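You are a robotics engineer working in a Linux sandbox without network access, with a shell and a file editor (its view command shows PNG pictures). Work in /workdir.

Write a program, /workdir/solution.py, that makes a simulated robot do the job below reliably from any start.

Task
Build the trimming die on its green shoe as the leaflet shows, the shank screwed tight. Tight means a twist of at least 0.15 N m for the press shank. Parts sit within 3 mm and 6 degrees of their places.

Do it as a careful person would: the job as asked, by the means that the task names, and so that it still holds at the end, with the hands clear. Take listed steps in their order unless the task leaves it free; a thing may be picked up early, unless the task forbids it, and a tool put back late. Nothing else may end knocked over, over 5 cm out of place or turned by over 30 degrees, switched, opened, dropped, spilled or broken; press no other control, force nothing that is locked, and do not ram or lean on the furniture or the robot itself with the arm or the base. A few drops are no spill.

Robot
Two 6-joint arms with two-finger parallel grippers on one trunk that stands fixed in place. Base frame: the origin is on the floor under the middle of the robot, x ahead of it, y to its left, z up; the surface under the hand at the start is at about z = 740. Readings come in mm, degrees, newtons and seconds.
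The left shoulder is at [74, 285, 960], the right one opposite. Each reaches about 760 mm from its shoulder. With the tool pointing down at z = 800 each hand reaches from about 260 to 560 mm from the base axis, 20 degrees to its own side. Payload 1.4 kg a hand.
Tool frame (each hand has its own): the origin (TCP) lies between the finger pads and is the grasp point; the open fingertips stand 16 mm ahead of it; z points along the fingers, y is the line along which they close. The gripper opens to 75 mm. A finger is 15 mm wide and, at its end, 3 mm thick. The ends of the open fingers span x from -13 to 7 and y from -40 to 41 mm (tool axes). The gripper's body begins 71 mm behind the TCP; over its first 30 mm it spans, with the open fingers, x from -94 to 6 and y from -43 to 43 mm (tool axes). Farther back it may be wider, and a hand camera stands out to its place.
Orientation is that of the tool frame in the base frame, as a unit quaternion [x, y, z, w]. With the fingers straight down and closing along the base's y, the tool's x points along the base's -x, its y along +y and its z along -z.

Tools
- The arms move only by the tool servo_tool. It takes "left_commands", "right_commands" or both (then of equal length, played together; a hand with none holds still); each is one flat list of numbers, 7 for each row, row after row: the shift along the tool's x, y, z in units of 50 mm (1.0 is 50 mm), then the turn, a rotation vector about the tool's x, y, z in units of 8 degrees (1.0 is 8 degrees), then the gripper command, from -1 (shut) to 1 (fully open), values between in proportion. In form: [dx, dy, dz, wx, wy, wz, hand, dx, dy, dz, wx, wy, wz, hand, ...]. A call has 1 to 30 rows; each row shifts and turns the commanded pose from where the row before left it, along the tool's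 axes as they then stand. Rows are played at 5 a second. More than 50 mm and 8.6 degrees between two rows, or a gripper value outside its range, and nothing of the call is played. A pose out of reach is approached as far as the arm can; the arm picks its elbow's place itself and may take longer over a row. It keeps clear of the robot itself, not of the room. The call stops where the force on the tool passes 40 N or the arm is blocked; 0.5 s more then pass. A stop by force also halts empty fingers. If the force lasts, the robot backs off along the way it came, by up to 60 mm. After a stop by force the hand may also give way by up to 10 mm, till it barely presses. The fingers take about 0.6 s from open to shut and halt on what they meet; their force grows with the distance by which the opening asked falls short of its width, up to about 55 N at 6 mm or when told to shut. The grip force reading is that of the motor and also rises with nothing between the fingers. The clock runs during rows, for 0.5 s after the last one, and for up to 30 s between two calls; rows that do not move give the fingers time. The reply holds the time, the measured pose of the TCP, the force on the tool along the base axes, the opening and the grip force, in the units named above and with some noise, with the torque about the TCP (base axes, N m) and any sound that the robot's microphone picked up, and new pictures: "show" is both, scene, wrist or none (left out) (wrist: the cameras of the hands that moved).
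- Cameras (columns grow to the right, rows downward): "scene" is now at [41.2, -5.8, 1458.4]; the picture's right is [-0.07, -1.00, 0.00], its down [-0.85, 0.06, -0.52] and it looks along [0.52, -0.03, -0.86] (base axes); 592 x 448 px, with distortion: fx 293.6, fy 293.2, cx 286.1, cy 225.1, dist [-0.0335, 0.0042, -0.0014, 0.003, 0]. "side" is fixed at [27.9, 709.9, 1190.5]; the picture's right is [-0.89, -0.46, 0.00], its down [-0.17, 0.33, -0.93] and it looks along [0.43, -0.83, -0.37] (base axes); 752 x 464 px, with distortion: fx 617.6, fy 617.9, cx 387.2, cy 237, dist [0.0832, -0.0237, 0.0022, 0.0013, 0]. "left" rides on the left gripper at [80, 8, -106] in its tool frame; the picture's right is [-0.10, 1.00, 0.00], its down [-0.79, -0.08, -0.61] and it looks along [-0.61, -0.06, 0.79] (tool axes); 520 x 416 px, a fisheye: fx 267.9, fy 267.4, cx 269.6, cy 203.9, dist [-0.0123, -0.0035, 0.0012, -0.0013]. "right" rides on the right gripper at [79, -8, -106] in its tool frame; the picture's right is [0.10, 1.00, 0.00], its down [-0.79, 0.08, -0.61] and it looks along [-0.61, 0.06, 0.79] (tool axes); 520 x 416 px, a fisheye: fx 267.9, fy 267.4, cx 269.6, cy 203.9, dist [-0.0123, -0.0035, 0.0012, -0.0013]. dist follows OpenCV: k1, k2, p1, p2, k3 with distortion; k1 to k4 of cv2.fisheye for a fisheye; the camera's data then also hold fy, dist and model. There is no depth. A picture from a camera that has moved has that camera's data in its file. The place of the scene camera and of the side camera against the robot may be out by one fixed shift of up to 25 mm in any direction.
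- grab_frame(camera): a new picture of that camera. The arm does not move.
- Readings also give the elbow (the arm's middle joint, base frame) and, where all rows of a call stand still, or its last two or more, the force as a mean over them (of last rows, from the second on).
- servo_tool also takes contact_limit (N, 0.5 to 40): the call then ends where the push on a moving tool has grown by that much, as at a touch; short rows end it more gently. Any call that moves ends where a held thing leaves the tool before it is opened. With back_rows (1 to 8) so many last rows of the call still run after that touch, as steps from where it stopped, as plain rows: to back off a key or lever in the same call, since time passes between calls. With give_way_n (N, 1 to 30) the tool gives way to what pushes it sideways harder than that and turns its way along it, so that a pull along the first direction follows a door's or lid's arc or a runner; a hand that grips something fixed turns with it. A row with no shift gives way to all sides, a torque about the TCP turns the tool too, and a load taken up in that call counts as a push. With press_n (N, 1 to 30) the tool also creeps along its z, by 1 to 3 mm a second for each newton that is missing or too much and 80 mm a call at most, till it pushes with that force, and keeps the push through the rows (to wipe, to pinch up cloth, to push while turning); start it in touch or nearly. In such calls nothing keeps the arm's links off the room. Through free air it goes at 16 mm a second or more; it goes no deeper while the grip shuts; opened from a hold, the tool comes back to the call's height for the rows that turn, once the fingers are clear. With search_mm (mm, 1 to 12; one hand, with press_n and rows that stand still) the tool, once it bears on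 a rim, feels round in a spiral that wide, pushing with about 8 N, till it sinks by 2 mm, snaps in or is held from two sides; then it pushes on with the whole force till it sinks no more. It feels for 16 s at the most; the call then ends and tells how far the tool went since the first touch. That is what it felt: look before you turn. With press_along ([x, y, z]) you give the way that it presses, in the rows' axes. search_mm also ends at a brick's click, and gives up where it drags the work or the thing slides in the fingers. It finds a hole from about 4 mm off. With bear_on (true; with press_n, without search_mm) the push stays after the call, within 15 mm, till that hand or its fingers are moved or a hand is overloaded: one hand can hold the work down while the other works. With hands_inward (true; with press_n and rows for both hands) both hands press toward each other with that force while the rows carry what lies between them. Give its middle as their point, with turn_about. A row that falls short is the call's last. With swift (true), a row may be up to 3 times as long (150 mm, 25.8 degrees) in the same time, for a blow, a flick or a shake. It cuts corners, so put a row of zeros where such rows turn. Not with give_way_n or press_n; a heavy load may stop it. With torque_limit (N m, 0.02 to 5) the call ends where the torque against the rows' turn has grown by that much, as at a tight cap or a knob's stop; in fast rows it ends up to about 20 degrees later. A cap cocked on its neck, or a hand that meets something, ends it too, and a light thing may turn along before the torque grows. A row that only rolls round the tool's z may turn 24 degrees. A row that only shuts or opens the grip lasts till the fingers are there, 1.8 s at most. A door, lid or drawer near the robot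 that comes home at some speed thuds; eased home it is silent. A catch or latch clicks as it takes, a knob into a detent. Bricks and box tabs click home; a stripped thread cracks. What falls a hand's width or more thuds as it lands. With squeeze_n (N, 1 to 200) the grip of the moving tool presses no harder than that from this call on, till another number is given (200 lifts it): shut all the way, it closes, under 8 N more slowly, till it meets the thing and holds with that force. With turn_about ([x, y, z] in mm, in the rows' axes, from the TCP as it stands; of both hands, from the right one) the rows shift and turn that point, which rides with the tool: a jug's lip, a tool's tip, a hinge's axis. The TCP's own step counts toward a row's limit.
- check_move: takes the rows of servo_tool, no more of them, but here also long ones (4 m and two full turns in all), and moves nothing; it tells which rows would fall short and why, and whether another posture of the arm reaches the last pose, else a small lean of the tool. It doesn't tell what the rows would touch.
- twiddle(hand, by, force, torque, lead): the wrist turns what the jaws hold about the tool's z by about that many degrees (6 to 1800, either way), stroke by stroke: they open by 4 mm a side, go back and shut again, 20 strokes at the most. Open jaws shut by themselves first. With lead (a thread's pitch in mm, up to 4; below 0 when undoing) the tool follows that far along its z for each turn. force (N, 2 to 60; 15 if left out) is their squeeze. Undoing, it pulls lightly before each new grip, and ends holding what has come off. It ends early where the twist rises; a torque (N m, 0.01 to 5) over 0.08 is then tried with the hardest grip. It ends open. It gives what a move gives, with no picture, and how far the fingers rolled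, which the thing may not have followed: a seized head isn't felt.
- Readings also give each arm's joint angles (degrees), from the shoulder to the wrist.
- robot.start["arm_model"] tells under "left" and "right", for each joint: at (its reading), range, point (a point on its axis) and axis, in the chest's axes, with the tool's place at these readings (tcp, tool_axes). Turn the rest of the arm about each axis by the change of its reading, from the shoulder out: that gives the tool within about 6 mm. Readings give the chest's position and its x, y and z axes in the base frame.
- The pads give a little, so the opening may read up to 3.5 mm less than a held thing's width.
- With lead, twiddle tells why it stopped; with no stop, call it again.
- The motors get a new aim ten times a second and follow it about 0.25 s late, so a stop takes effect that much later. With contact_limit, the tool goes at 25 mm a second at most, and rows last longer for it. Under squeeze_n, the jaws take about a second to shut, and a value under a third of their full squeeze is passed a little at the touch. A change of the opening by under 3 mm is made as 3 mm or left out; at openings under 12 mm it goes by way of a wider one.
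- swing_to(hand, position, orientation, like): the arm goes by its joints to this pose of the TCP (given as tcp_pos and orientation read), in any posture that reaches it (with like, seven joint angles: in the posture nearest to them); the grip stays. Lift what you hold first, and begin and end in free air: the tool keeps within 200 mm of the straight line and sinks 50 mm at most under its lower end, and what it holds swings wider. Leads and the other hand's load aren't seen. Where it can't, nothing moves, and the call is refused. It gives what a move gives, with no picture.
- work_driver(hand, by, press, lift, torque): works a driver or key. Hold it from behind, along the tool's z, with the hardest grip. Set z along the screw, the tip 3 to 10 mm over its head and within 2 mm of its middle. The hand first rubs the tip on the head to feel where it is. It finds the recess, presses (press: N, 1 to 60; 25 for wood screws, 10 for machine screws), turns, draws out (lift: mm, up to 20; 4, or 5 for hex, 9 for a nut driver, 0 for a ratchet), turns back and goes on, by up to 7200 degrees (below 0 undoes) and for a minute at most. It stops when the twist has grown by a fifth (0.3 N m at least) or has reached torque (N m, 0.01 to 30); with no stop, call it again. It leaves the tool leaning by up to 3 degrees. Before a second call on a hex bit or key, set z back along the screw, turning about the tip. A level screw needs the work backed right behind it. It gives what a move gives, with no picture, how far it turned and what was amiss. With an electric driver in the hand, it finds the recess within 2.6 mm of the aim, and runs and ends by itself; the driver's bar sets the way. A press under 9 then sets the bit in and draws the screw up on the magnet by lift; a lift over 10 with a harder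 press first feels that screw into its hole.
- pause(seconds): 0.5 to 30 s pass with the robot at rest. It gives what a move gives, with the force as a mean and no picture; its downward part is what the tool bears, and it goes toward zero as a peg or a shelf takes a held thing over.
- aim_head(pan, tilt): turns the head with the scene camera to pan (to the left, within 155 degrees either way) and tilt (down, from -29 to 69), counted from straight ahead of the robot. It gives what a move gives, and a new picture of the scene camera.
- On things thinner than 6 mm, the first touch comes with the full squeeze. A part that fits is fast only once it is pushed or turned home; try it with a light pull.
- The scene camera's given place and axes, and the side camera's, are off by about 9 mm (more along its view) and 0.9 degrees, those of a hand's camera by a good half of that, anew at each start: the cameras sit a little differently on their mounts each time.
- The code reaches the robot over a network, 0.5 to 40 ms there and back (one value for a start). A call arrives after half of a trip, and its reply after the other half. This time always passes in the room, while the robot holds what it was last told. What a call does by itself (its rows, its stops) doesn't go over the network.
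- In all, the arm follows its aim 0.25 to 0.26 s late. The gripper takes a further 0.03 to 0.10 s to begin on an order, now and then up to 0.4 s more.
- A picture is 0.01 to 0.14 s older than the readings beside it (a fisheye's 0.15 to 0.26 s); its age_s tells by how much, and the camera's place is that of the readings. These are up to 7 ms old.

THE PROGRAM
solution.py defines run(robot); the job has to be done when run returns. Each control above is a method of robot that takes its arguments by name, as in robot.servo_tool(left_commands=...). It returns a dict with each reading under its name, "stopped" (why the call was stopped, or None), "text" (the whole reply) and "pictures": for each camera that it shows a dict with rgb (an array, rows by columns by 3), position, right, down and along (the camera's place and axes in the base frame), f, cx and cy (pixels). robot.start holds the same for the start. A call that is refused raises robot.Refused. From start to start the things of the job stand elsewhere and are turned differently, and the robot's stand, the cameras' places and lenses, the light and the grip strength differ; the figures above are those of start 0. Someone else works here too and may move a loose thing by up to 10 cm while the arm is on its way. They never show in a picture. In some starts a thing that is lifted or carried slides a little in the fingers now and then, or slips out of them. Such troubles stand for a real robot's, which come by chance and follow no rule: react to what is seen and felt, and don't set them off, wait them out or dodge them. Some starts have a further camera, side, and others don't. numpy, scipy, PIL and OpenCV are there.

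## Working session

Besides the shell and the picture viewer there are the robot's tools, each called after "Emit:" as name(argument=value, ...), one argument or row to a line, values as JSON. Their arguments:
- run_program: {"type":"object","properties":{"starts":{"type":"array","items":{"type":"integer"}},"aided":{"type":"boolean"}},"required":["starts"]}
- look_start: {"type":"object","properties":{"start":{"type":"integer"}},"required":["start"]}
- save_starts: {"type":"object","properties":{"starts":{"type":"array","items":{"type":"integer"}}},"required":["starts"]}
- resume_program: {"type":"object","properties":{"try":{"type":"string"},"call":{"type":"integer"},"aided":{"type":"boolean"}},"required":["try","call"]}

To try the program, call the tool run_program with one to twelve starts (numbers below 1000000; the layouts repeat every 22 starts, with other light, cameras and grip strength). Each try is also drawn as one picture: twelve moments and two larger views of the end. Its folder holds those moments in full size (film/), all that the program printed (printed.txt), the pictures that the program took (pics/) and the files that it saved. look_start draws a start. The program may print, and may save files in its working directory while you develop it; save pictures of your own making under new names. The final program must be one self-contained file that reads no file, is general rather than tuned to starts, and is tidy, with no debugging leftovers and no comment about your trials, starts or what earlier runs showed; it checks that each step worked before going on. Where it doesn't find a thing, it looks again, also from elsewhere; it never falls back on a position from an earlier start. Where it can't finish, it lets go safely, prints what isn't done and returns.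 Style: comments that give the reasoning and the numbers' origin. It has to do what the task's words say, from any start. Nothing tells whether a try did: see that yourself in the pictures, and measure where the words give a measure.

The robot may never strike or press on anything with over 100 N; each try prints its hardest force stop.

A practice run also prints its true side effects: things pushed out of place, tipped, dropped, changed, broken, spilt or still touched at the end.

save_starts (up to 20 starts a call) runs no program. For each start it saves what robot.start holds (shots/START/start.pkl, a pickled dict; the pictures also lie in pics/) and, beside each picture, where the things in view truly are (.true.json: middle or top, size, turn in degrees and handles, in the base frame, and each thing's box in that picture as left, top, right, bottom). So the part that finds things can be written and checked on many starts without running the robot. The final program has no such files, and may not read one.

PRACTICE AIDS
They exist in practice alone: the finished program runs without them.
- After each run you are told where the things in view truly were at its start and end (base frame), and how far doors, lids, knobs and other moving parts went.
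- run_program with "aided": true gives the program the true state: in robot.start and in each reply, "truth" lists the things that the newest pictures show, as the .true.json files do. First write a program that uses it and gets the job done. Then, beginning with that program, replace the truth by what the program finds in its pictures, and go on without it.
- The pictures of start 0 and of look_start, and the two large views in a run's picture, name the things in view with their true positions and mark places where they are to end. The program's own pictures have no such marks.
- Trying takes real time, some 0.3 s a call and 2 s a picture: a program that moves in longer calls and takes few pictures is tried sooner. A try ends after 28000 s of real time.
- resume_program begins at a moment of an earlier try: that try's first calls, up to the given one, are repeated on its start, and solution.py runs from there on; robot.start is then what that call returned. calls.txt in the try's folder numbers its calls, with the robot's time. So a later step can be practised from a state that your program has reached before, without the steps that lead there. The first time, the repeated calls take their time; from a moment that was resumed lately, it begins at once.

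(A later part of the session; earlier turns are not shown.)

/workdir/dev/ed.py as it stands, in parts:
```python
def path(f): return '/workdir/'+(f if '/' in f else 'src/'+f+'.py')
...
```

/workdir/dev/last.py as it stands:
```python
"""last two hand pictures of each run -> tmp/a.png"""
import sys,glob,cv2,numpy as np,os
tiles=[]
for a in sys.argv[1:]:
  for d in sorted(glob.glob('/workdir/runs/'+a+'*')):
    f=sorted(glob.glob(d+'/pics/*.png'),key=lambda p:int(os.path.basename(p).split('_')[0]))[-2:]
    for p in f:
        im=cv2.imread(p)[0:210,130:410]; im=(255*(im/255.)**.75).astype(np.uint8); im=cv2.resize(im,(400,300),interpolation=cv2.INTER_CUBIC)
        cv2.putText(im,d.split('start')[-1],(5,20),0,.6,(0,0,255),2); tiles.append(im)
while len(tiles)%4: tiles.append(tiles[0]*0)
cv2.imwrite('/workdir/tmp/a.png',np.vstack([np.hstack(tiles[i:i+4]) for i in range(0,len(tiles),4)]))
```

Emit:
run_program(
  starts=[1024,1025,1026,1027,1028,1029,1030,1031,1032,1033,1034,1035],
)

```text
start 1024: the program ran to its end; ended at 1622 s after 830 calls; force stops 0; side effects: none; picture: runs/041_start1024/film.png
truly, at the start (base frame, mm): die shoe middle [530.0, 30.0, 768.0], turned -90.0 degrees; dowel pin middle [447.0, -110.0, 774.0], turned -33.0 degrees; dowel pin middle [604.0, -383.0, 762.0], turned -19.0 degrees; dowel pin middle [570.0, -110.0, 774.0], turned 177.0 degrees; dowel pin middle [328.0, -318.0, 762.0], turned -26.0 degrees; die block middle [334.0, 83.0, 756.0], turned -73.0 degrees; guide pillar middle [596.0, -185.0, 819.0], turned -90.0 degrees; stop collar middle [522.0, -109.0, 764.0], turned 57.0 degrees; die spring middle [551.0, -400.0, 754.0], turned 174.0 degrees; guide bush middle [320.0, -7.0, 749.0], turned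 155.0 degrees; die block middle [365.0, 408.0, 761.0], turned -71.0 degrees; guide pillar middle [596.0, -285.0, 819.0], turned -90.0 degrees; stop collar middle [362.0, -138.0, 764.0], turned -98.0 degrees; die spring middle [428.0, -325.0, 766.0], turned 110.0 degrees; guide bush middle [382.0, -351.0, 761.0], turned -93.0 degrees; stripper plate middle [485.0, 290.0, 764.0], turned -90.0 degrees
truly, at the end (base frame, mm): die shoe middle [530.0, 30.0, 768.0], turned -90.0 degrees; dowel pin middle [505.0, 68.0, 778.0], turned -85.0 degrees; dowel pin middle [555.0, 68.0, 778.0], turned 40.0 degrees; dowel pin middle [555.0, -8.0, 778.0], turned -134.0 degrees; dowel pin middle [505.0, -8.0, 778.0], turned 7.0 degrees; die block middle [511.0, 30.0, 793.0], turned -90.0 degrees; guide pillar middle [531.0, 106.0, 817.0], turned -111.0 degrees; stop collar middle [531.0, 106.0, 796.0], turned -10.0 degrees; die spring middle [531.0, 106.0, 830.0], turned -176.0 degrees; guide bush middle [531.0, 106.0, 854.0], turned -120.0 degrees; die block middle [550.0, 30.0, 793.0], turned 90.0 degrees; guide pillar middle [530.0, -46.0, 817.0], turned -90.0 degrees; stop collar middle [529.0, -46.0, 796.0], turned 53.0 degrees; die spring middle [530.0, -47.0, 830.0], turned 67.0 degrees; guide bush middle [530.0, -47.0, 854.0], turned -119.0 degrees; stripper plate middle [530.0, 30.0, 812.0], turned -91.0 degrees
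The die is built and its shank is tight.

start 1025: the program ran to its end; ended at 1418 s after 719 calls; force stops 0; side effects: none; picture: runs/041_start1025/film.png
truly, at the start (base frame, mm): die shoe middle [480.0, 30.0, 768.0], turned -90.0 degrees; dowel pin middle [386.0, -122.0, 774.0], turned 107.0 degrees; dowel pin middle [277.0, -265.0, 762.0], turned -36.0 degrees; dowel pin middle [272.0, -343.0, 762.0], turned 178.0 degrees; dowel pin middle [394.0, 11.0, 774.0], turned 74.0 degrees; die block middle [316.0, 392.0, 761.0], turned -95.0 degrees; guide pillar middle [546.0, -185.0, 819.0], turned -90.0 degrees; stop collar middle [273.0, -308.0, 752.0], turned 78.0 degrees; die spring middle [352.0, -71.0, 766.0], turned -12.0 degrees; guide bush middle [310.0, 0.0, 761.0], turned -16.0 degrees; die block middle [310.0, 229.0, 761.0], turned -29.0 degrees; guide pillar middle [546.0, -285.0, 819.0], turned -90.0 degrees; stop collar middle [443.0, -274.0, 764.0], turned -144.0 degrees; die spring middle [337.0, -391.0, 754.0], turned 35.0 degrees; guide bush middle [430.0, -345.0, 761.0], turned -105.0 degrees; stripper plate middle [435.0, 290.0, 764.0], turned -90.0 degrees
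truly, at the end (base frame, mm): die shoe middle [480.0, 30.0, 768.0], turned -90.0 degrees; dowel pin middle [505.0, 68.0, 778.0], turned 112.0 degrees; dowel pin middle [505.0, -8.0, 778.0], turned -90.0 degrees; dowel pin middle [455.0, -8.0, 778.0], turned -164.0 degrees; dowel pin middle [456.0, 68.0, 778.0], turned 81.0 degrees; die block middle [461.0, 30.0, 793.0], turned -91.0 degrees; guide pillar middle [480.0, 107.0, 817.0], turned -44.0 degrees; stop collar middle [480.0, -46.0, 796.0], turned 109.0 degrees; die spring middle [480.0, 106.0, 830.0], turned 21.0 degrees; guide bush middle [479.0, 107.0, 854.0], turned 145.0 degrees; die block middle [500.0, 30.0, 793.0], turned 89.0 degrees; guide pillar middle [480.0, -46.0, 817.0], turned -47.0 degrees; stop collar middle [480.0, 107.0, 796.0], turned -24.0 degrees; die spring middle [480.0, -47.0, 830.0], turned 171.0 degrees; guide bush middle [479.0, -46.0, 855.0], turned -110.0 degrees; stripper plate middle [480.0, 30.0, 812.0], turned -90.0 degrees
The die is built and its shank is tight.

start 1026: the program ran to its end; ended at 1325 s after 673 calls; force stops 0; side effects: none; picture: runs/041_start1026/film.png
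truly, at the start (base frame, mm): die shoe middle [483.0, 63.0, 768.0], turned 83.0 degrees; dowel pin middle [262.0, 93.0, 762.0], turned 78.0 degrees; dowel pin middle [430.0, -219.0, 774.0], turned -96.0 degrees; dowel pin middle [362.0, -300.0, 774.0], turned 115.0 degrees; dowel pin middle [258.0, -213.0, 762.0], turned 65.0 degrees; die block middle [301.0, 398.0, 761.0], turned -148.0 degrees; guide pillar middle [549.0, -124.0, 819.0], turned -89.0 degrees; stop collar middle [290.0, 45.0, 752.0], turned -143.0 degrees; die spring middle [415.0, -293.0, 766.0], turned 43.0 degrees; guide bush middle [426.0, -167.0, 761.0], turned -96.0 degrees; die block middle [337.0, 253.0, 761.0], turned -57.0 degrees; guide pillar middle [550.0, -224.0, 819.0], turned -89.0 degrees; stop collar middle [367.0, 159.0, 764.0], turned 81.0 degrees; die spring middle [266.0, -151.0, 754.0], turned 47.0 degrees; guide bush middle [352.0, -184.0, 761.0], turned -52.0 degrees; stripper plate middle [433.0, 350.0, 764.0], turned -89.0 degrees
truly, at the end (base frame, mm): die shoe middle [484.0, 63.0, 768.0], turned 83.0 degrees; dowel pin middle [463.0, 104.0, 778.0], turned 107.0 degrees; dowel pin middle [503.0, 22.0, 778.0], turned -59.0 degrees; dowel pin middle [454.0, 28.0, 778.0], turned 137.0 degrees; dowel pin middle [514.0, 97.0, 778.0], turned 166.0 degrees; die block middle [464.0, 66.0, 793.0], turned -97.0 degrees; guide pillar middle [493.0, 138.0, 817.0], turned -38.0 degrees; stop collar middle [474.0, -12.0, 796.0], turned 14.0 degrees; die spring middle [474.0, -13.0, 830.0], turned 24.0 degrees; guide bush middle [475.0, -13.0, 854.0], turned -40.0 degrees; die block middle [504.0, 60.0, 793.0], turned 82.0 degrees; guide pillar middle [474.0, -13.0, 817.0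], turned -71.0 degrees; stop collar middle [494.0, 138.0, 796.0], turned 107.0 degrees; die spring middle [494.0, 139.0, 830.0], turned 111.0 degrees; guide bush middle [494.0, 138.0, 854.0], turned -8.0 degrees; stripper plate middle [483.0, 63.0, 812.0], turned 82.0 degrees
The die is built and its shank is tight.

start 1027: the program ran to its end; ended at 1380 s after 711 calls; force stops 0; side effects: none; picture: runs/041_start1027/film.png
truly, at the start (base frame, mm): die shoe middle [480.0, -70.0, 768.0], turned -90.0 degrees; dowel pin middle [428.0, -291.0, 774.0], turned -167.0 degrees; dowel pin middle [576.0, -493.0, 746.0], turned 6.0 degrees; dowel pin middle [322.0, -163.0, 774.0], turned -2.0 degrees; dowel pin middle [607.0, -358.0, 762.0], turned -46.0 degrees; die block middle [327.0, 247.0, 761.0], turned -162.0 degrees; guide pillar middle [546.0, -285.0, 819.0], turned -90.0 degrees; stop collar middle [279.0, -96.0, 752.0], turned 107.0 degrees; die spring middle [613.0, -312.0, 754.0], turned -82.0 degrees; guide bush middle [274.0, -362.0, 749.0], turned 69.0 degrees; die block middle [421.0, 336.0, 759.0], turned -180.0 degrees; guide pillar middle [546.0, -385.0, 819.0], turned -90.0 degrees; stop collar middle [393.0, 29.0, 764.0], turned 134.0 degrees; die spring middle [472.0, -496.0, 753.0], turned -174.0 degrees; guide bush middle [359.0, -378.0, 761.0], turned 67.0 degrees; stripper plate middle [435.0, 190.0, 764.0], turned -90.0 degrees
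truly, at the end (base frame, mm): die shoe middle [480.0, -69.0, 768.0], turned -90.0 degrees; dowel pin middle [455.0, -32.0, 778.0], turned 53.0 degrees; dowel pin middle [505.0, -32.0, 778.0], turned 175.0 degrees; dowel pin middle [455.0, -108.0, 778.0], turned 24.0 degrees; dowel pin middle [505.0, -108.0, 778.0], turned -14.0 degrees; die block middle [460.0, -70.0, 793.0], turned -90.0 degrees; guide pillar middle [480.0, -146.0, 817.0], turned -89.0 degrees; stop collar middle [480.0, -146.0, 796.0], turned 21.0 degrees; die spring middle [480.0, -146.0, 830.0], turned -109.0 degrees; guide bush middle [480.0, 6.0, 854.0], turned 165.0 degrees; die block middle [500.0, -69.0, 793.0], turned 90.0 degrees; guide pillar middle [480.0, 6.0, 817.0], turned -69.0 degrees; stop collar middle [481.0, 7.0, 796.0], turned -16.0 degrees; die spring middle [481.0, 6.0, 830.0], turned -136.0 degrees; guide bush middle [481.0, -146.0, 854.0], turned 43.0 degrees; stripper plate middle [480.0, -70.0, 812.0], turned -90.0 degrees
The die is built and its shank is tight.

start 1028: the program ran to its end; ended at 1966 s after 992 calls; force stops 0; side effects: none; picture: runs/041_start1028/film.png
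truly, at the start (base frame, mm): die shoe middle [580.0, -70.0, 768.0], turned -90.0 degrees; dowel pin middle [382.0, -396.0, 762.0], turned 145.0 degrees; dowel pin middle [370.0, -279.0, 762.0], turned 166.0 degrees; dowel pin middle [739.0, -363.0, 762.0], turned -96.0 degrees; dowel pin middle [481.0, -214.0, 774.0], turned 147.0 degrees; die block middle [450.0, 260.0, 761.0], turned -90.0 degrees; guide pillar middle [646.0, -285.0, 819.0], turned -90.0 degrees; stop collar middle [431.0, -324.0, 764.0], turned -114.0 degrees; die spring middle [418.0, -142.0, 766.0], turned -177.0 degrees; guide bush middle [663.0, -101.0, 761.0], turned 179.0 degrees; die block middle [415.0, 32.0, 761.0], turned -169.0 degrees; guide pillar middle [646.0, -385.0, 819.0], turned -90.0 degrees; stop collar middle [413.0, -435.0, 764.0], turned -150.0 degrees; die spring middle [699.0, -320.0, 754.0], turned 145.0 degrees; guide bush middle [503.0, -410.0, 761.0], turned 106.0 degrees; stripper plate middle [535.0, 190.0, 764.0], turned -90.0 degrees
truly, at the end (base frame, mm): die shoe middle [581.0, -70.0, 768.0], turned -90.0 degrees; dowel pin middle [556.0, -32.0, 778.0], turned 173.0 degrees; dowel pin middle [555.0, -108.0, 778.0], turned 168.0 degrees; dowel pin middle [606.0, -32.0, 778.0], turned -128.0 degrees; dowel pin middle [605.0, -108.0, 778.0], turned -149.0 degrees; die block middle [560.0, -70.0, 793.0], turned -91.0 degrees; guide pillar middle [580.0, -146.0, 817.0], turned -90.0 degrees; stop collar middle [581.0, 6.0, 796.0], turned 9.0 degrees; die spring middle [580.0, -147.0, 830.0], turned -150.0 degrees; guide bush middle [579.0, 6.0, 854.0], turned -130.0 degrees; die block middle [600.0, -70.0, 793.0], turned 89.0 degrees; guide pillar middle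 [580.0, 6.0, 817.0], turned -134.0 degrees; stop collar middle [580.0, -146.0, 796.0], turned -137.0 degrees; die spring middle [580.0, 5.0, 830.0], turned 174.0 degrees; guide bush middle [581.0, -146.0, 854.0], turned 139.0 degrees; stripper plate middle [580.0, -70.0, 812.0], turned 90.0 degrees
The die is built and its shank is tight.

start 1029: the program ran to its end; ended at 1574 s after 813 calls; force stops 0; side effects: none; picture: runs/041_start1029/film.png
truly, at the start (base frame, mm): die shoe middle [530.0, -20.0, 768.0], turned -90.0 degrees; dowel pin middle [305.0, 29.0, 762.0], turned 47.0 degrees; dowel pin middle [488.0, -328.0, 758.0], turned -95.0 degrees; dowel pin middle [387.0, -109.0, 774.0], turned 8.0 degrees; dowel pin middle [443.0, -121.0, 774.0], turned -44.0 degrees; die block middle [381.0, 310.0, 761.0], turned 111.0 degrees; guide pillar middle [596.0, -235.0, 819.0], turned -90.0 degrees; stop collar middle [365.0, -198.0, 764.0], turned -125.0 degrees; die spring middle [323.0, -115.0, 754.0], turned -16.0 degrees; guide bush middle [371.0, -390.0, 761.0], turned 156.0 degrees; die block middle [343.0, 182.0, 758.0], turned 68.0 degrees; guide pillar middle [596.0, -335.0, 819.0], turned -90.0 degrees; stop collar middle [574.0, -155.0, 764.0], turned 156.0 degrees; die spring middle [478.0, -307.0, 766.0], turned -27.0 degrees; guide bush middle [687.0, -303.0, 749.0], turned -86.0 degrees; stripper plate middle [485.0, 240.0, 764.0], turned -90.0 degrees
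truly, at the end (base frame, mm): die shoe middle [530.0, -20.0, 768.0], turned -90.0 degrees; dowel pin middle [505.0, 19.0, 778.0], turned 121.0 degrees; dowel pin middle [555.0, 18.0, 778.0], turned 56.0 degrees; dowel pin middle [505.0, -58.0, 778.0], turned 34.0 degrees; dowel pin middle [555.0, -58.0, 778.0], turned 99.0 degrees; die block middle [510.0, -19.0, 793.0], turned -90.0 degrees; guide pillar middle [530.0, 56.0, 817.0], turned -23.0 degrees; stop collar middle [530.0, 57.0, 796.0], turned 2.0 degrees; die spring middle [529.0, 56.0, 830.0], turned 34.0 degrees; guide bush middle [530.0, -96.0, 854.0], turned -117.0 degrees; die block middle [550.0, -20.0, 793.0], turned 90.0 degrees; guide pillar middle [530.0, -96.0, 817.0], turned -67.0 degrees; stop collar middle [529.0, -96.0, 796.0], turned -171.0 degrees; die spring middle [529.0, -96.0, 830.0], turned -10.0 degrees; guide bush middle [530.0, 56.0, 854.0], turned -49.0 degrees; stripper plate middle [529.0, -20.0, 812.0], turned -90.0 degrees
The die is built and its shank is tight.

start 1030: the program ran to its end; ended at 1371 s after 675 calls; force stops 0; side effects: none; picture: runs/041_start1030/film.png
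truly, at the start (base frame, mm): die shoe middle [473.0, 59.0, 768.0], turned -90.0 degrees; dowel pin middle [330.0, 34.0, 774.0], turned -38.0 degrees; dowel pin middle [596.0, -261.0, 762.0], turned -172.0 degrees; dowel pin middle [561.0, -44.0, 774.0], turned -86.0 degrees; dowel pin middle [273.0, -161.0, 746.0], turned 87.0 degrees; die block middle [306.0, 378.0, 761.0], turned -121.0 degrees; guide pillar middle [540.0, -156.0, 819.0], turned -90.0 degrees; stop collar middle [318.0, 97.0, 764.0], turned -10.0 degrees; die spring middle [337.0, -358.0, 754.0], turned -107.0 degrees; guide bush middle [468.0, -329.0, 761.0], turned -84.0 degrees; die block middle [301.0, 230.0, 761.0], turned 176.0 degrees; guide pillar middle [540.0, -256.0, 819.0], turned -90.0 degrees; stop collar middle [430.0, -214.0, 764.0], turned 119.0 degrees; die spring middle [626.0, -326.0, 754.0], turned -79.0 degrees; guide bush middle [369.0, 40.0, 761.0], turned 100.0 degrees; stripper plate middle [427.0, 319.0, 764.0], turned -90.0 degrees
truly, at the end (base frame, mm): die shoe middle [474.0, 59.0, 768.0], turned -90.0 degrees; dowel pin middle [448.0, 97.0, 778.0], turned 167.0 degrees; dowel pin middle [499.0, 21.0, 778.0], turned 91.0 degrees; dowel pin middle [449.0, 21.0, 778.0], turned -48.0 degrees; dowel pin middle [498.0, 97.0, 778.0], turned 157.0 degrees; die block middle [493.0, 59.0, 793.0], turned 90.0 degrees; guide pillar middle [473.0, -17.0, 817.0], turned -112.0 degrees; stop collar middle [474.0, 135.0, 796.0], turned 107.0 degrees; die spring middle [473.0, -17.0, 830.0], turned 31.0 degrees; guide bush middle [472.0, -17.0, 854.0], turned -100.0 degrees; die block middle [454.0, 59.0, 793.0], turned -89.0 degrees; guide pillar middle [473.0, 135.0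, 817.0], turned -114.0 degrees; stop collar middle [473.0, -17.0, 796.0], turned 147.0 degrees; die spring middle [474.0, 136.0, 830.0], turned -70.0 degrees; guide bush middle [473.0, 135.0, 854.0], turned 133.0 degrees; stripper plate middle [473.0, 59.0, 812.0], turned -90.0 degrees
The die is built and its shank is tight.

start 1031: the program ran to its end; ended at 1264 s after 651 calls; force stops 0; side effects: none; picture: runs/041_start1031/film.png
truly, at the start (base frame, mm): die shoe middle [483.0, -89.0, 768.0], turned 71.0 degrees; dowel pin middle [352.0, -477.0, 762.0], turned 63.0 degrees; dowel pin middle [310.0, -269.0, 774.0], turned 171.0 degrees; dowel pin middle [397.0, -330.0, 774.0], turned -1.0 degrees; dowel pin middle [594.0, -408.0, 762.0], turned 81.0 degrees; die block middle [306.0, 352.0, 757.0], turned -44.0 degrees; guide pillar middle [546.0, -285.0, 819.0], turned -90.0 degrees; stop collar middle [339.0, -52.0, 764.0], turned -53.0 degrees; die spring middle [568.0, -463.0, 766.0], turned 171.0 degrees; guide bush middle [432.0, -513.0, 749.0], turned 165.0 degrees; die block middle [320.0, 210.0, 761.0], turned 92.0 degrees; guide pillar middle [546.0, -385.0, 819.0], turned -90.0 degrees; stop collar middle [335.0, -408.0, 764.0], turned -125.0 degrees; die spring middle [282.0, -386.0, 754.0], turned -15.0 degrees; guide bush middle [362.0, -276.0, 761.0], turned 5.0 degrees; stripper plate middle [435.0, 190.0, 764.0], turned -90.0 degrees
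truly, at the end (base frame, mm): die shoe middle [483.0, -89.0, 768.0], turned 71.0 degrees; dowel pin middle [494.0, -133.0, 778.0], turned -50.0 degrees; dowel pin middle [447.0, -117.0, 778.0], turned -13.0 degrees; dowel pin middle [471.0, -45.0, 778.0], turned 52.0 degrees; dowel pin middle [519.0, -61.0, 779.0], turned 122.0 degrees; die block middle [464.0, -83.0, 793.0], turned -108.0 degrees; guide pillar middle [459.0, -161.0, 817.0], turned -83.0 degrees; stop collar middle [508.0, -17.0, 796.0], turned -42.0 degrees; die spring middle [508.0, -18.0, 830.0], turned 101.0 degrees; guide bush middle [507.0, -18.0, 854.0], turned -152.0 degrees; die block middle [502.0, -96.0, 793.0], turned 71.0 degrees; guide pillar middle [507.0, -17.0, 817.0], turned -47.0 degrees; stop collar middle [458.0, -161.0, 796.0], turned 76.0 degrees; die spring middle [458.0, -161.0, 830.0], turned -105.0 degrees; guide bush middle [459.0, -162.0, 854.0], turned -26.0 degrees; stripper plate middle [483.0, -89.0, 812.0], turned -109.0 degrees
The die is built and its shank is tight.

start 1032: the program ran to its end; ended at 1742 s after 862 calls; force stops 0; side effects: none; picture: runs/041_start1032/film.png
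truly, at the start (base frame, mm): die shoe middle [481.0, 39.0, 768.0], turned -90.0 degrees; dowel pin middle [544.0, -112.0, 774.0], turned -128.0 degrees; dowel pin middle [598.0, -297.0, 746.0], turned 91.0 degrees; dowel pin middle [276.0, -68.0, 762.0], turned -46.0 degrees; dowel pin middle [336.0, -124.0, 774.0], turned 51.0 degrees; die block middle [363.0, 380.0, 761.0], turned -81.0 degrees; guide pillar middle [547.0, -176.0, 819.0], turned -90.0 degrees; stop collar middle [333.0, 80.0, 764.0], turned 54.0 degrees; die spring middle [262.0, -207.0, 754.0], turned 145.0 degrees; guide bush middle [569.0, -373.0, 750.0], turned 127.0 degrees; die block middle [344.0, 181.0, 761.0], turned 162.0 degrees; guide pillar middle [547.0, -276.0, 819.0], turned -90.0 degrees; stop collar middle [430.0, -139.0, 764.0], turned 33.0 degrees; die spring middle [638.0, -327.0, 754.0], turned -25.0 degrees; guide bush middle [477.0, -413.0, 749.0], turned 107.0 degrees; stripper plate middle [436.0, 299.0, 764.0], turned -90.0 degrees
truly, at the end (base frame, mm): die shoe middle [481.0, 39.0, 768.0], turned -90.0 degrees; dowel pin middle [506.0, 77.0, 778.0], turned 6.0 degrees; dowel pin middle [506.0, 1.0, 778.0], turned -129.0 degrees; dowel pin middle [456.0, 77.0, 778.0], turned -7.0 degrees; dowel pin middle [456.0, 1.0, 778.0], turned 81.0 degrees; die block middle [501.0, 39.0, 793.0], turned 91.0 degrees; guide pillar middle [480.0, -37.0, 817.0], turned -117.0 degrees; stop collar middle [481.0, 115.0, 796.0], turned -115.0 degrees; die spring middle [481.0, 115.0, 830.0], turned -145.0 degrees; guide bush middle [481.0, 115.0, 854.0], turned 150.0 degrees; die block middle [461.0, 39.0, 793.0], turned -89.0 degrees; guide pillar middle [481.0, 115.0,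 817.0], turned -61.0 degrees; stop collar middle [480.0, -37.0, 796.0], turned -180.0 degrees; die spring middle [480.0, -37.0, 830.0], turned 23.0 degrees; guide bush middle [480.0, -37.0, 854.0], turned 123.0 degrees; stripper plate middle [481.0, 39.0, 812.0], turned -91.0 degrees
The die is built and its shank is tight.

start 1033: the program ran to its end; ended at 1399 s after 730 calls; force stops 0; side effects: none; picture: runs/041_start1033/film.png
truly, at the start (base frame, mm): die shoe middle [530.0, 130.0, 768.0], turned -90.0 degrees; dowel pin middle [330.0, -207.0, 746.0], turned 90.0 degrees; dowel pin middle [490.0, -11.0, 774.0], turned -103.0 degrees; dowel pin middle [434.0, -186.0, 774.0], turned 153.0 degrees; dowel pin middle [680.0, -218.0, 762.0], turned -173.0 degrees; die block middle [440.0, 546.0, 757.0], turned -165.0 degrees; guide pillar middle [596.0, -85.0, 819.0], turned -90.0 degrees; stop collar middle [362.0, 64.0, 764.0], turned 21.0 degrees; die spring middle [649.0, -128.0, 754.0], turned -31.0 degrees; guide bush middle [430.0, 220.0, 761.0], turned 46.0 degrees; die block middle [331.0, 378.0, 756.0], turned 72.0 degrees; guide pillar middle [596.0, -185.0, 819.0], turned -90.0 degrees; stop collar middle [615.0, -12.0, 764.0], turned -80.0 degrees; die spring middle [479.0, -291.0, 754.0], turned -64.0 degrees; guide bush middle [362.0, -248.0, 761.0], turned 38.0 degrees; stripper plate middle [485.0, 390.0, 764.0], turned -90.0 degrees
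truly, at the end (base frame, mm): die shoe middle [530.0, 130.0, 768.0], turned -90.0 degrees; dowel pin middle [555.0, 168.0, 778.0], turned -22.0 degrees; dowel pin middle [505.0, 168.0, 778.0], turned -121.0 degrees; dowel pin middle [505.0, 93.0, 778.0], turned 136.0 degrees; dowel pin middle [555.0, 92.0, 778.0], turned -130.0 degrees; die block middle [550.0, 131.0, 793.0], turned 90.0 degrees; guide pillar middle [530.0, 206.0, 817.0], turned -26.0 degrees; stop collar middle [530.0, 206.0, 796.0], turned -93.0 degrees; die spring middle [531.0, 206.0, 830.0], turned 92.0 degrees; guide bush middle [529.0, 206.0, 854.0], turned 101.0 degrees; die block middle [511.0, 131.0, 793.0], turned -90.0 degrees; guide pillar middle [530.0, 54.0, 817.0], turned -52.0 degrees; stop collar middle [530.0, 54.0, 796.0], turned -92.0 degrees; die spring middle [530.0, 54.0, 830.0], turned -101.0 degrees; guide bush middle [530.0, 55.0, 854.0], turned 139.0 degrees; stripper plate middle [530.0, 130.0, 812.0], turned 90.0 degrees
The die is built and its shank is tight.

start 1034: the program ran to its end; ended at 1393 s after 715 calls; force stops 0; side effects: none; picture: runs/041_start1034/film.png
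truly, at the start (base frame, mm): die shoe middle [521.0, -49.0, 768.0], turned 103.0 degrees; dowel pin middle [428.0, -220.0, 774.0], turned 47.0 degrees; dowel pin middle [395.0, -249.0, 774.0], turned 66.0 degrees; dowel pin middle [412.0, -405.0, 774.0], turned -108.0 degrees; dowel pin middle [664.0, -276.0, 762.0], turned -28.0 degrees; die block middle [328.0, 163.0, 755.0], turned 101.0 degrees; guide pillar middle [596.0, -235.0, 819.0], turned -90.0 degrees; stop collar middle [356.0, -216.0, 764.0], turned 90.0 degrees; die spring middle [472.0, -395.0, 766.0], turned 113.0 degrees; guide bush middle [356.0, -335.0, 761.0], turned 171.0 degrees; die block middle [400.0, 170.0, 761.0], turned -90.0 degrees; guide pillar middle [596.0, -335.0, 819.0], turned -90.0 degrees; stop collar middle [339.0, -273.0, 752.0], turned 60.0 degrees; die spring middle [656.0, -353.0, 754.0], turned -126.0 degrees; guide bush middle [340.0, -143.0, 749.0], turned -45.0 degrees; stripper plate middle [485.0, 240.0, 764.0], turned -90.0 degrees
truly, at the end (base frame, mm): die shoe middle [521.0, -49.0, 768.0], turned 103.0 degrees; dowel pin middle [554.0, -80.0, 778.0], turned 73.0 degrees; dowel pin middle [505.0, -92.0, 778.0], turned 126.0 degrees; dowel pin middle [488.0, -18.0, 778.0], turned 89.0 degrees; dowel pin middle [537.0, -6.0, 778.0], turned -27.0 degrees; die block middle [540.0, -44.0, 793.0], turned 103.0 degrees; guide pillar middle [504.0, 25.0, 817.0], turned -100.0 degrees; stop collar middle [538.0, -123.0, 796.0], turned -105.0 degrees; die spring middle [537.0, -124.0, 830.0], turned 144.0 degrees; guide bush middle [537.0, -123.0, 855.0], turned -103.0 degrees; die block middle [502.0, -54.0, 793.0], turned -76.0 degrees; guide pillar middle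 [538.0, -123.0, 817.0], turned -54.0 degrees; stop collar middle [504.0, 25.0, 796.0], turned 69.0 degrees; die spring middle [504.0, 25.0, 830.0], turned -98.0 degrees; guide bush middle [503.0, 25.0, 854.0], turned -159.0 degrees; stripper plate middle [521.0, -50.0, 812.0], turned -77.0 degrees
The die is built and its shank is tight.

start 1035: the program ran to its end; ended at 1266 s after 661 calls; force stops 0; side effects: none; picture: runs/041_start1035/film.png
truly, at the start (base frame, mm): die shoe middle [529.0, -39.0, 768.0], turned 91.0 degrees; dowel pin middle [358.0, -352.0, 774.0], turned 149.0 degrees; dowel pin middle [589.0, -200.0, 774.0], turned -72.0 degrees; dowel pin middle [575.0, -443.0, 774.0], turned 74.0 degrees; dowel pin middle [350.0, -439.0, 774.0], turned 168.0 degrees; die block middle [328.0, 238.0, 761.0], turned 77.0 degrees; guide pillar middle [576.0, -288.0, 819.0], turned -88.0 degrees; stop collar middle [344.0, -396.0, 764.0], turned 174.0 degrees; die spring middle [311.0, -74.0, 754.0], turned 71.0 degrees; guide bush middle [340.0, -131.0, 761.0], turned 88.0 degrees; die block middle [321.0, 93.0, 761.0], turned 152.0 degrees; guide pillar middle [580.0, -388.0, 819.0], turned -88.0 degrees; stop collar middle [408.0, -227.0, 764.0], turned -58.0 degrees; die spring middle [440.0, -273.0, 766.0], turned 7.0 degrees; guide bush middle [322.0, -478.0, 749.0], turned -11.0 degrees; stripper plate middle [448.0, 183.0, 764.0], turned -88.0 degrees
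truly, at the end (base frame, mm): die shoe middle [529.0, -40.0, 768.0], turned 90.0 degrees; dowel pin middle [505.0, -78.0, 778.0], turned 149.0 degrees; dowel pin middle [504.0, -2.0, 778.0], turned -21.0 degrees; dowel pin middle [554.0, -2.0, 778.0], turned 121.0 degrees; dowel pin middle [554.0, -78.0, 779.0], turned -164.0 degrees; die block middle [549.0, -40.0, 793.0], turned 91.0 degrees; guide pillar middle [530.0, -116.0, 817.0], turned -89.0 degrees; stop collar middle [529.0, 36.0, 796.0], turned -174.0 degrees; die spring middle [530.0, 36.0, 830.0], turned -166.0 degrees; guide bush middle [529.0, 35.0, 854.0], turned 103.0 degrees; die block middle [510.0, -40.0, 793.0], turned -90.0 degrees; guide pillar middle [529.0, 36.0, 817.0], turned -51.0 degrees; stop collar middle [529.0, -116.0, 796.0], turned 123.0 degrees; die spring middle [529.0, -116.0, 830.0], turned -26.0 degrees; guide bush middle [530.0, -117.0, 854.0], turned -10.0 degrees; stripper plate middle [529.0, -40.0, 812.0], turned -90.0 degrees
The die is built and its shank is tight.
```

```bash
cd /workdir && python3 dev/last.py 041; ls runs/041_start1028; head -3 runs/041_start1028/calls.txt | cut -c1-400; tail -3 runs/041_start1028/calls.txt | cut -c1-300; for d in runs/041_*; do echo $d $(grep -c pause $d/calls.txt); done
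```

```text
calls.txt
film
film.png
pics
printed.txt
solution.py
1 3.5 s servo_tool
2 6.1 s servo_tool
3 7.1 s aim_head
990 1959.3 s servo_tool
991 1959.3 s grab_frame
992 1965.7 s servo_tool
runs/041_start1024 1
runs/041_start1025 1
runs/041_start1026 0
runs/041_start1027 0
runs/041_start1028 2
runs/041_start1029 1
runs/041_start1030 1
runs/041_start1031 0
runs/041_start1032 2
runs/041_start1033 0
runs/041_start1034 0
runs/041_start1035 0
```

View /workdir/tmp/a.png

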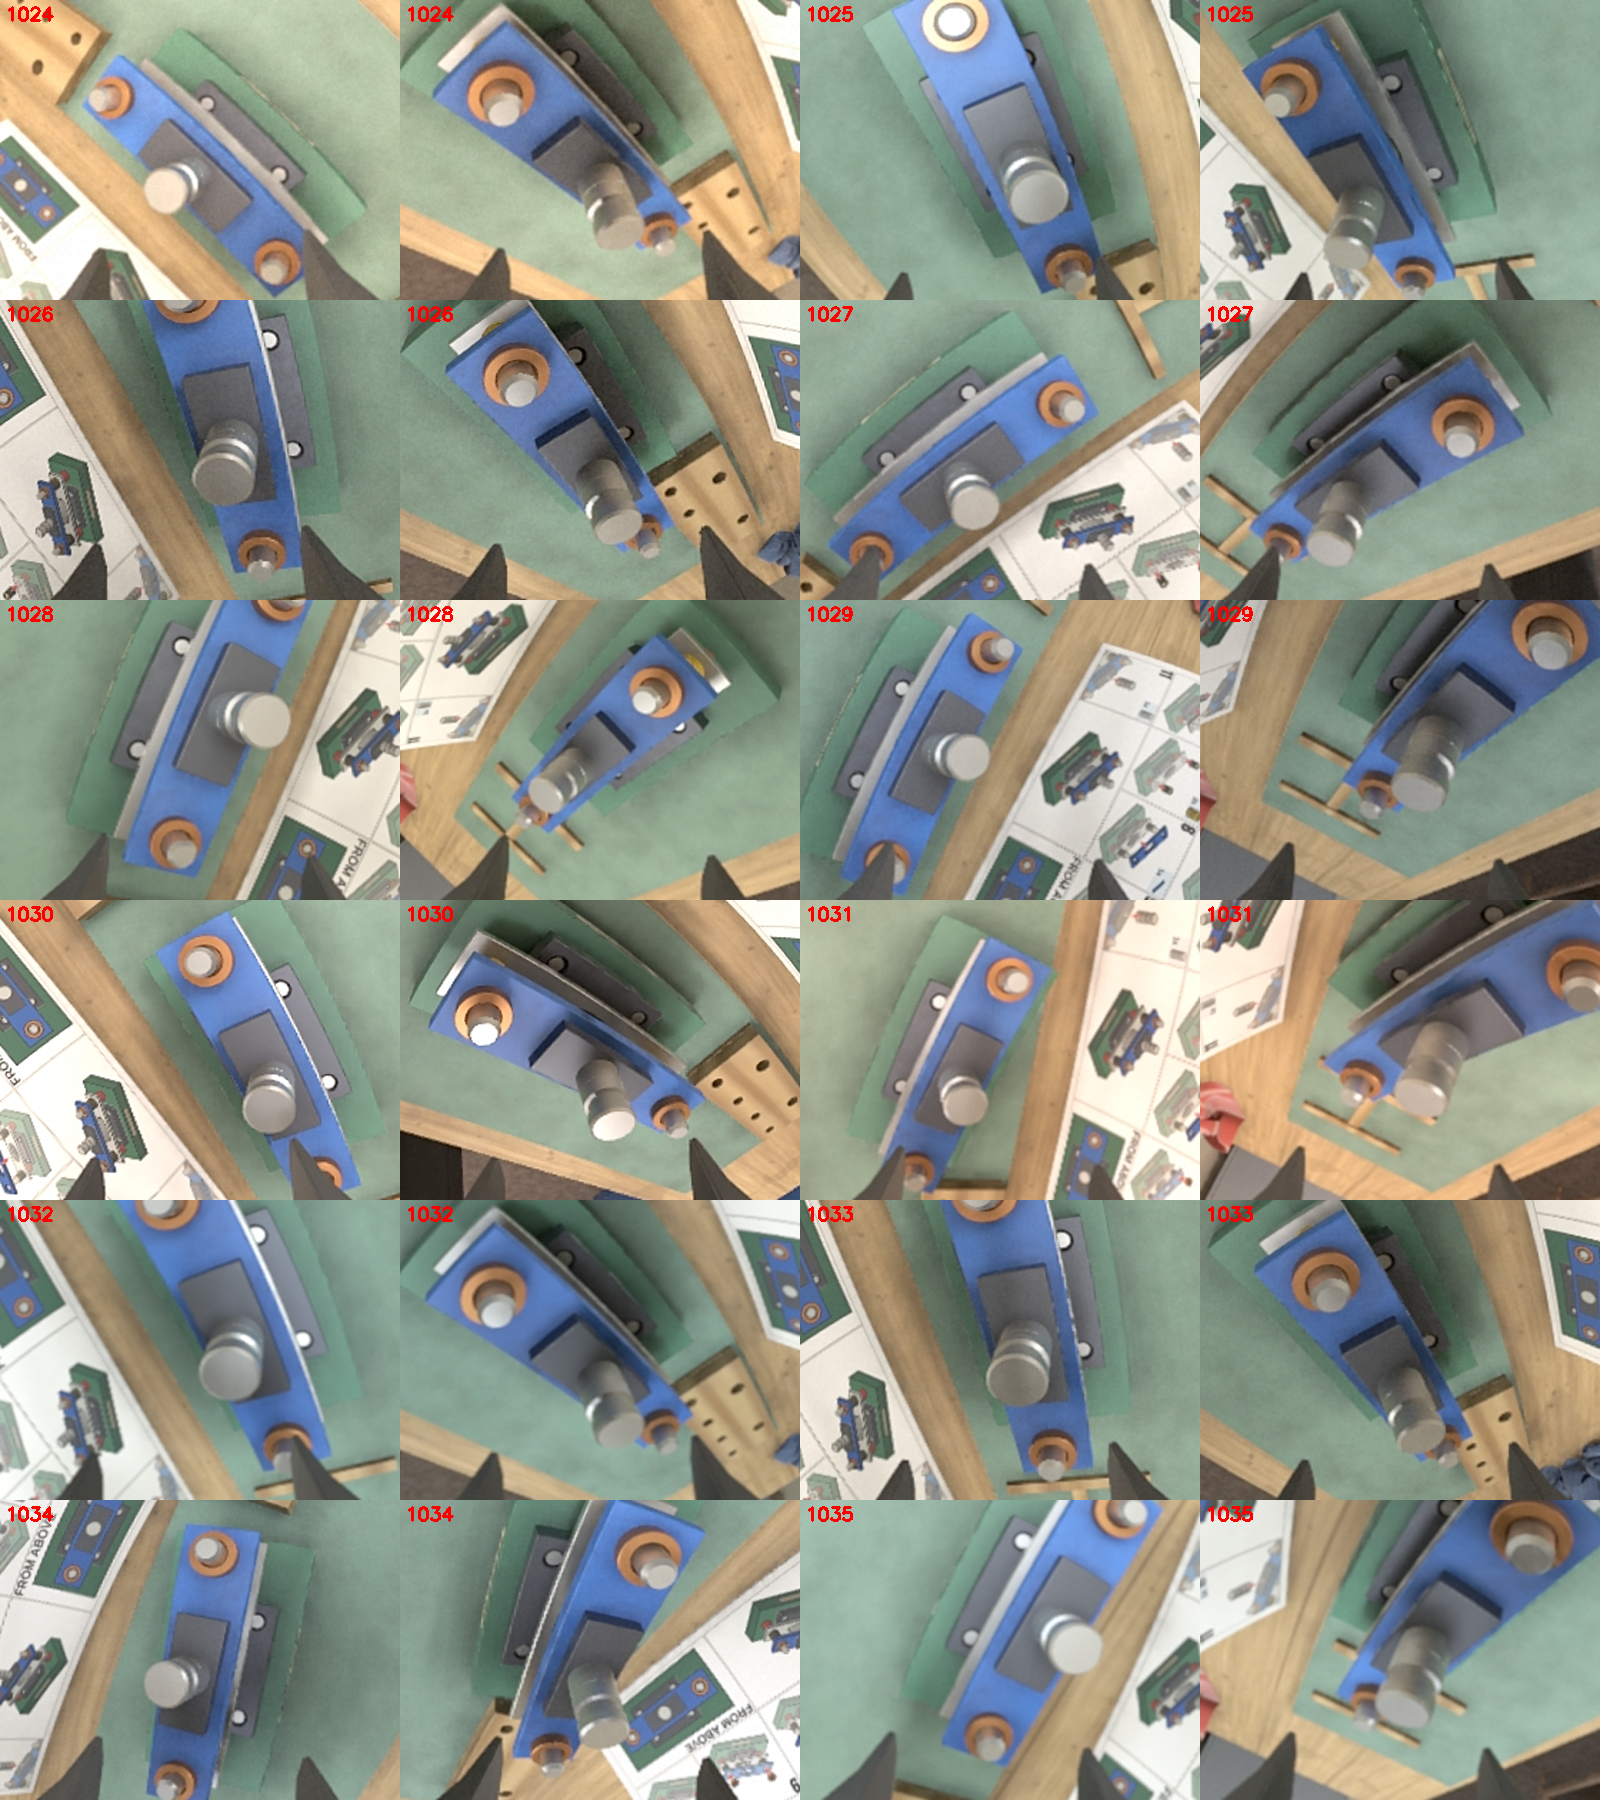

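```bash
cd /workdir && ls runs/041_start1028/pics | head -8; ls runs/041_start1028/film; cat > dev/stops.py <<'E'
import sys,glob,os,cv2,numpy as np
rows=[]
for d in sorted(glob.glob(f'/workdir/runs/{sys.argv[1]}_*')):
    calls=[l.split() for l in open(d+'/calls.txt')]
    pics=sorted(p for p in glob.glob(d+'/pics/*.png') if not os.path.basename(p).startswith('000'))
    n=0
    for c in calls:
        if c[3] in('grab_frame','aim_head'): n+=1
        if c[3]=='pause':
            print(d,c,n,len(pics),os.path.basename(pics[n-1]))
            ims=[cv2.resize(cv2.imread(pics[k]),(260,208)) for k in (n-1,n,n+1)]
            cv2.putText(ims[0],f'{d[-4:]} c{c[0]}',(3,16),0,0.6,(0,0,255),2)
            rows.append(np.hstack(ims))
if len(rows)%2: rows.append(0*rows[0])
cv2.imwrite('/workdir/tmp/a.png',np.vstack([np.hstack(rows[i:i+2]) for i in range(0,len(rows),2)]))
E
python3 dev/stops.py 041
```

```text
000_left.json
000_left.png
000_right.json
000_right.png
000_scene.json
000_scene.png
000_side.json
000_side.png
00_0s.png
01_46s.png
02_95s.png
03_189s.png
04_296s.png
05_458s.png
06_708s.png
07_878s.png
08_1080s.png
09_1329s.png
10_1638s.png
11_1966s.png
/workdir/runs/041_start1024 ['616', '1110.2', 's', 'pause'] 110 140 663_left.png
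/workdir/runs/041_start1025 ['459', '852.9', 's', 'pause'] 96 134 502_left.png
/workdir/runs/041_start1028 ['603', '1213.5', 's', 'pause'] 101 160 608_left.png
/workdir/runs/041_start1028 ['819', '1570.4', 's', 'pause'] 136 160 826_right.png
/workdir/runs/041_start1029 ['406', '746.3', 's', 'pause'] 81 140 446_right.png
/workdir/runs/041_start1030 ['280', '573.8', 's', 'pause'] 60 124 316_right.png
/workdir/runs/041_start1032 ['391', '770.3', 's', 'pause'] 83 158 430_left.png
/workdir/runs/041_start1032 ['478', '959.4', 's', 'pause'] 97 158 521_right.png
```

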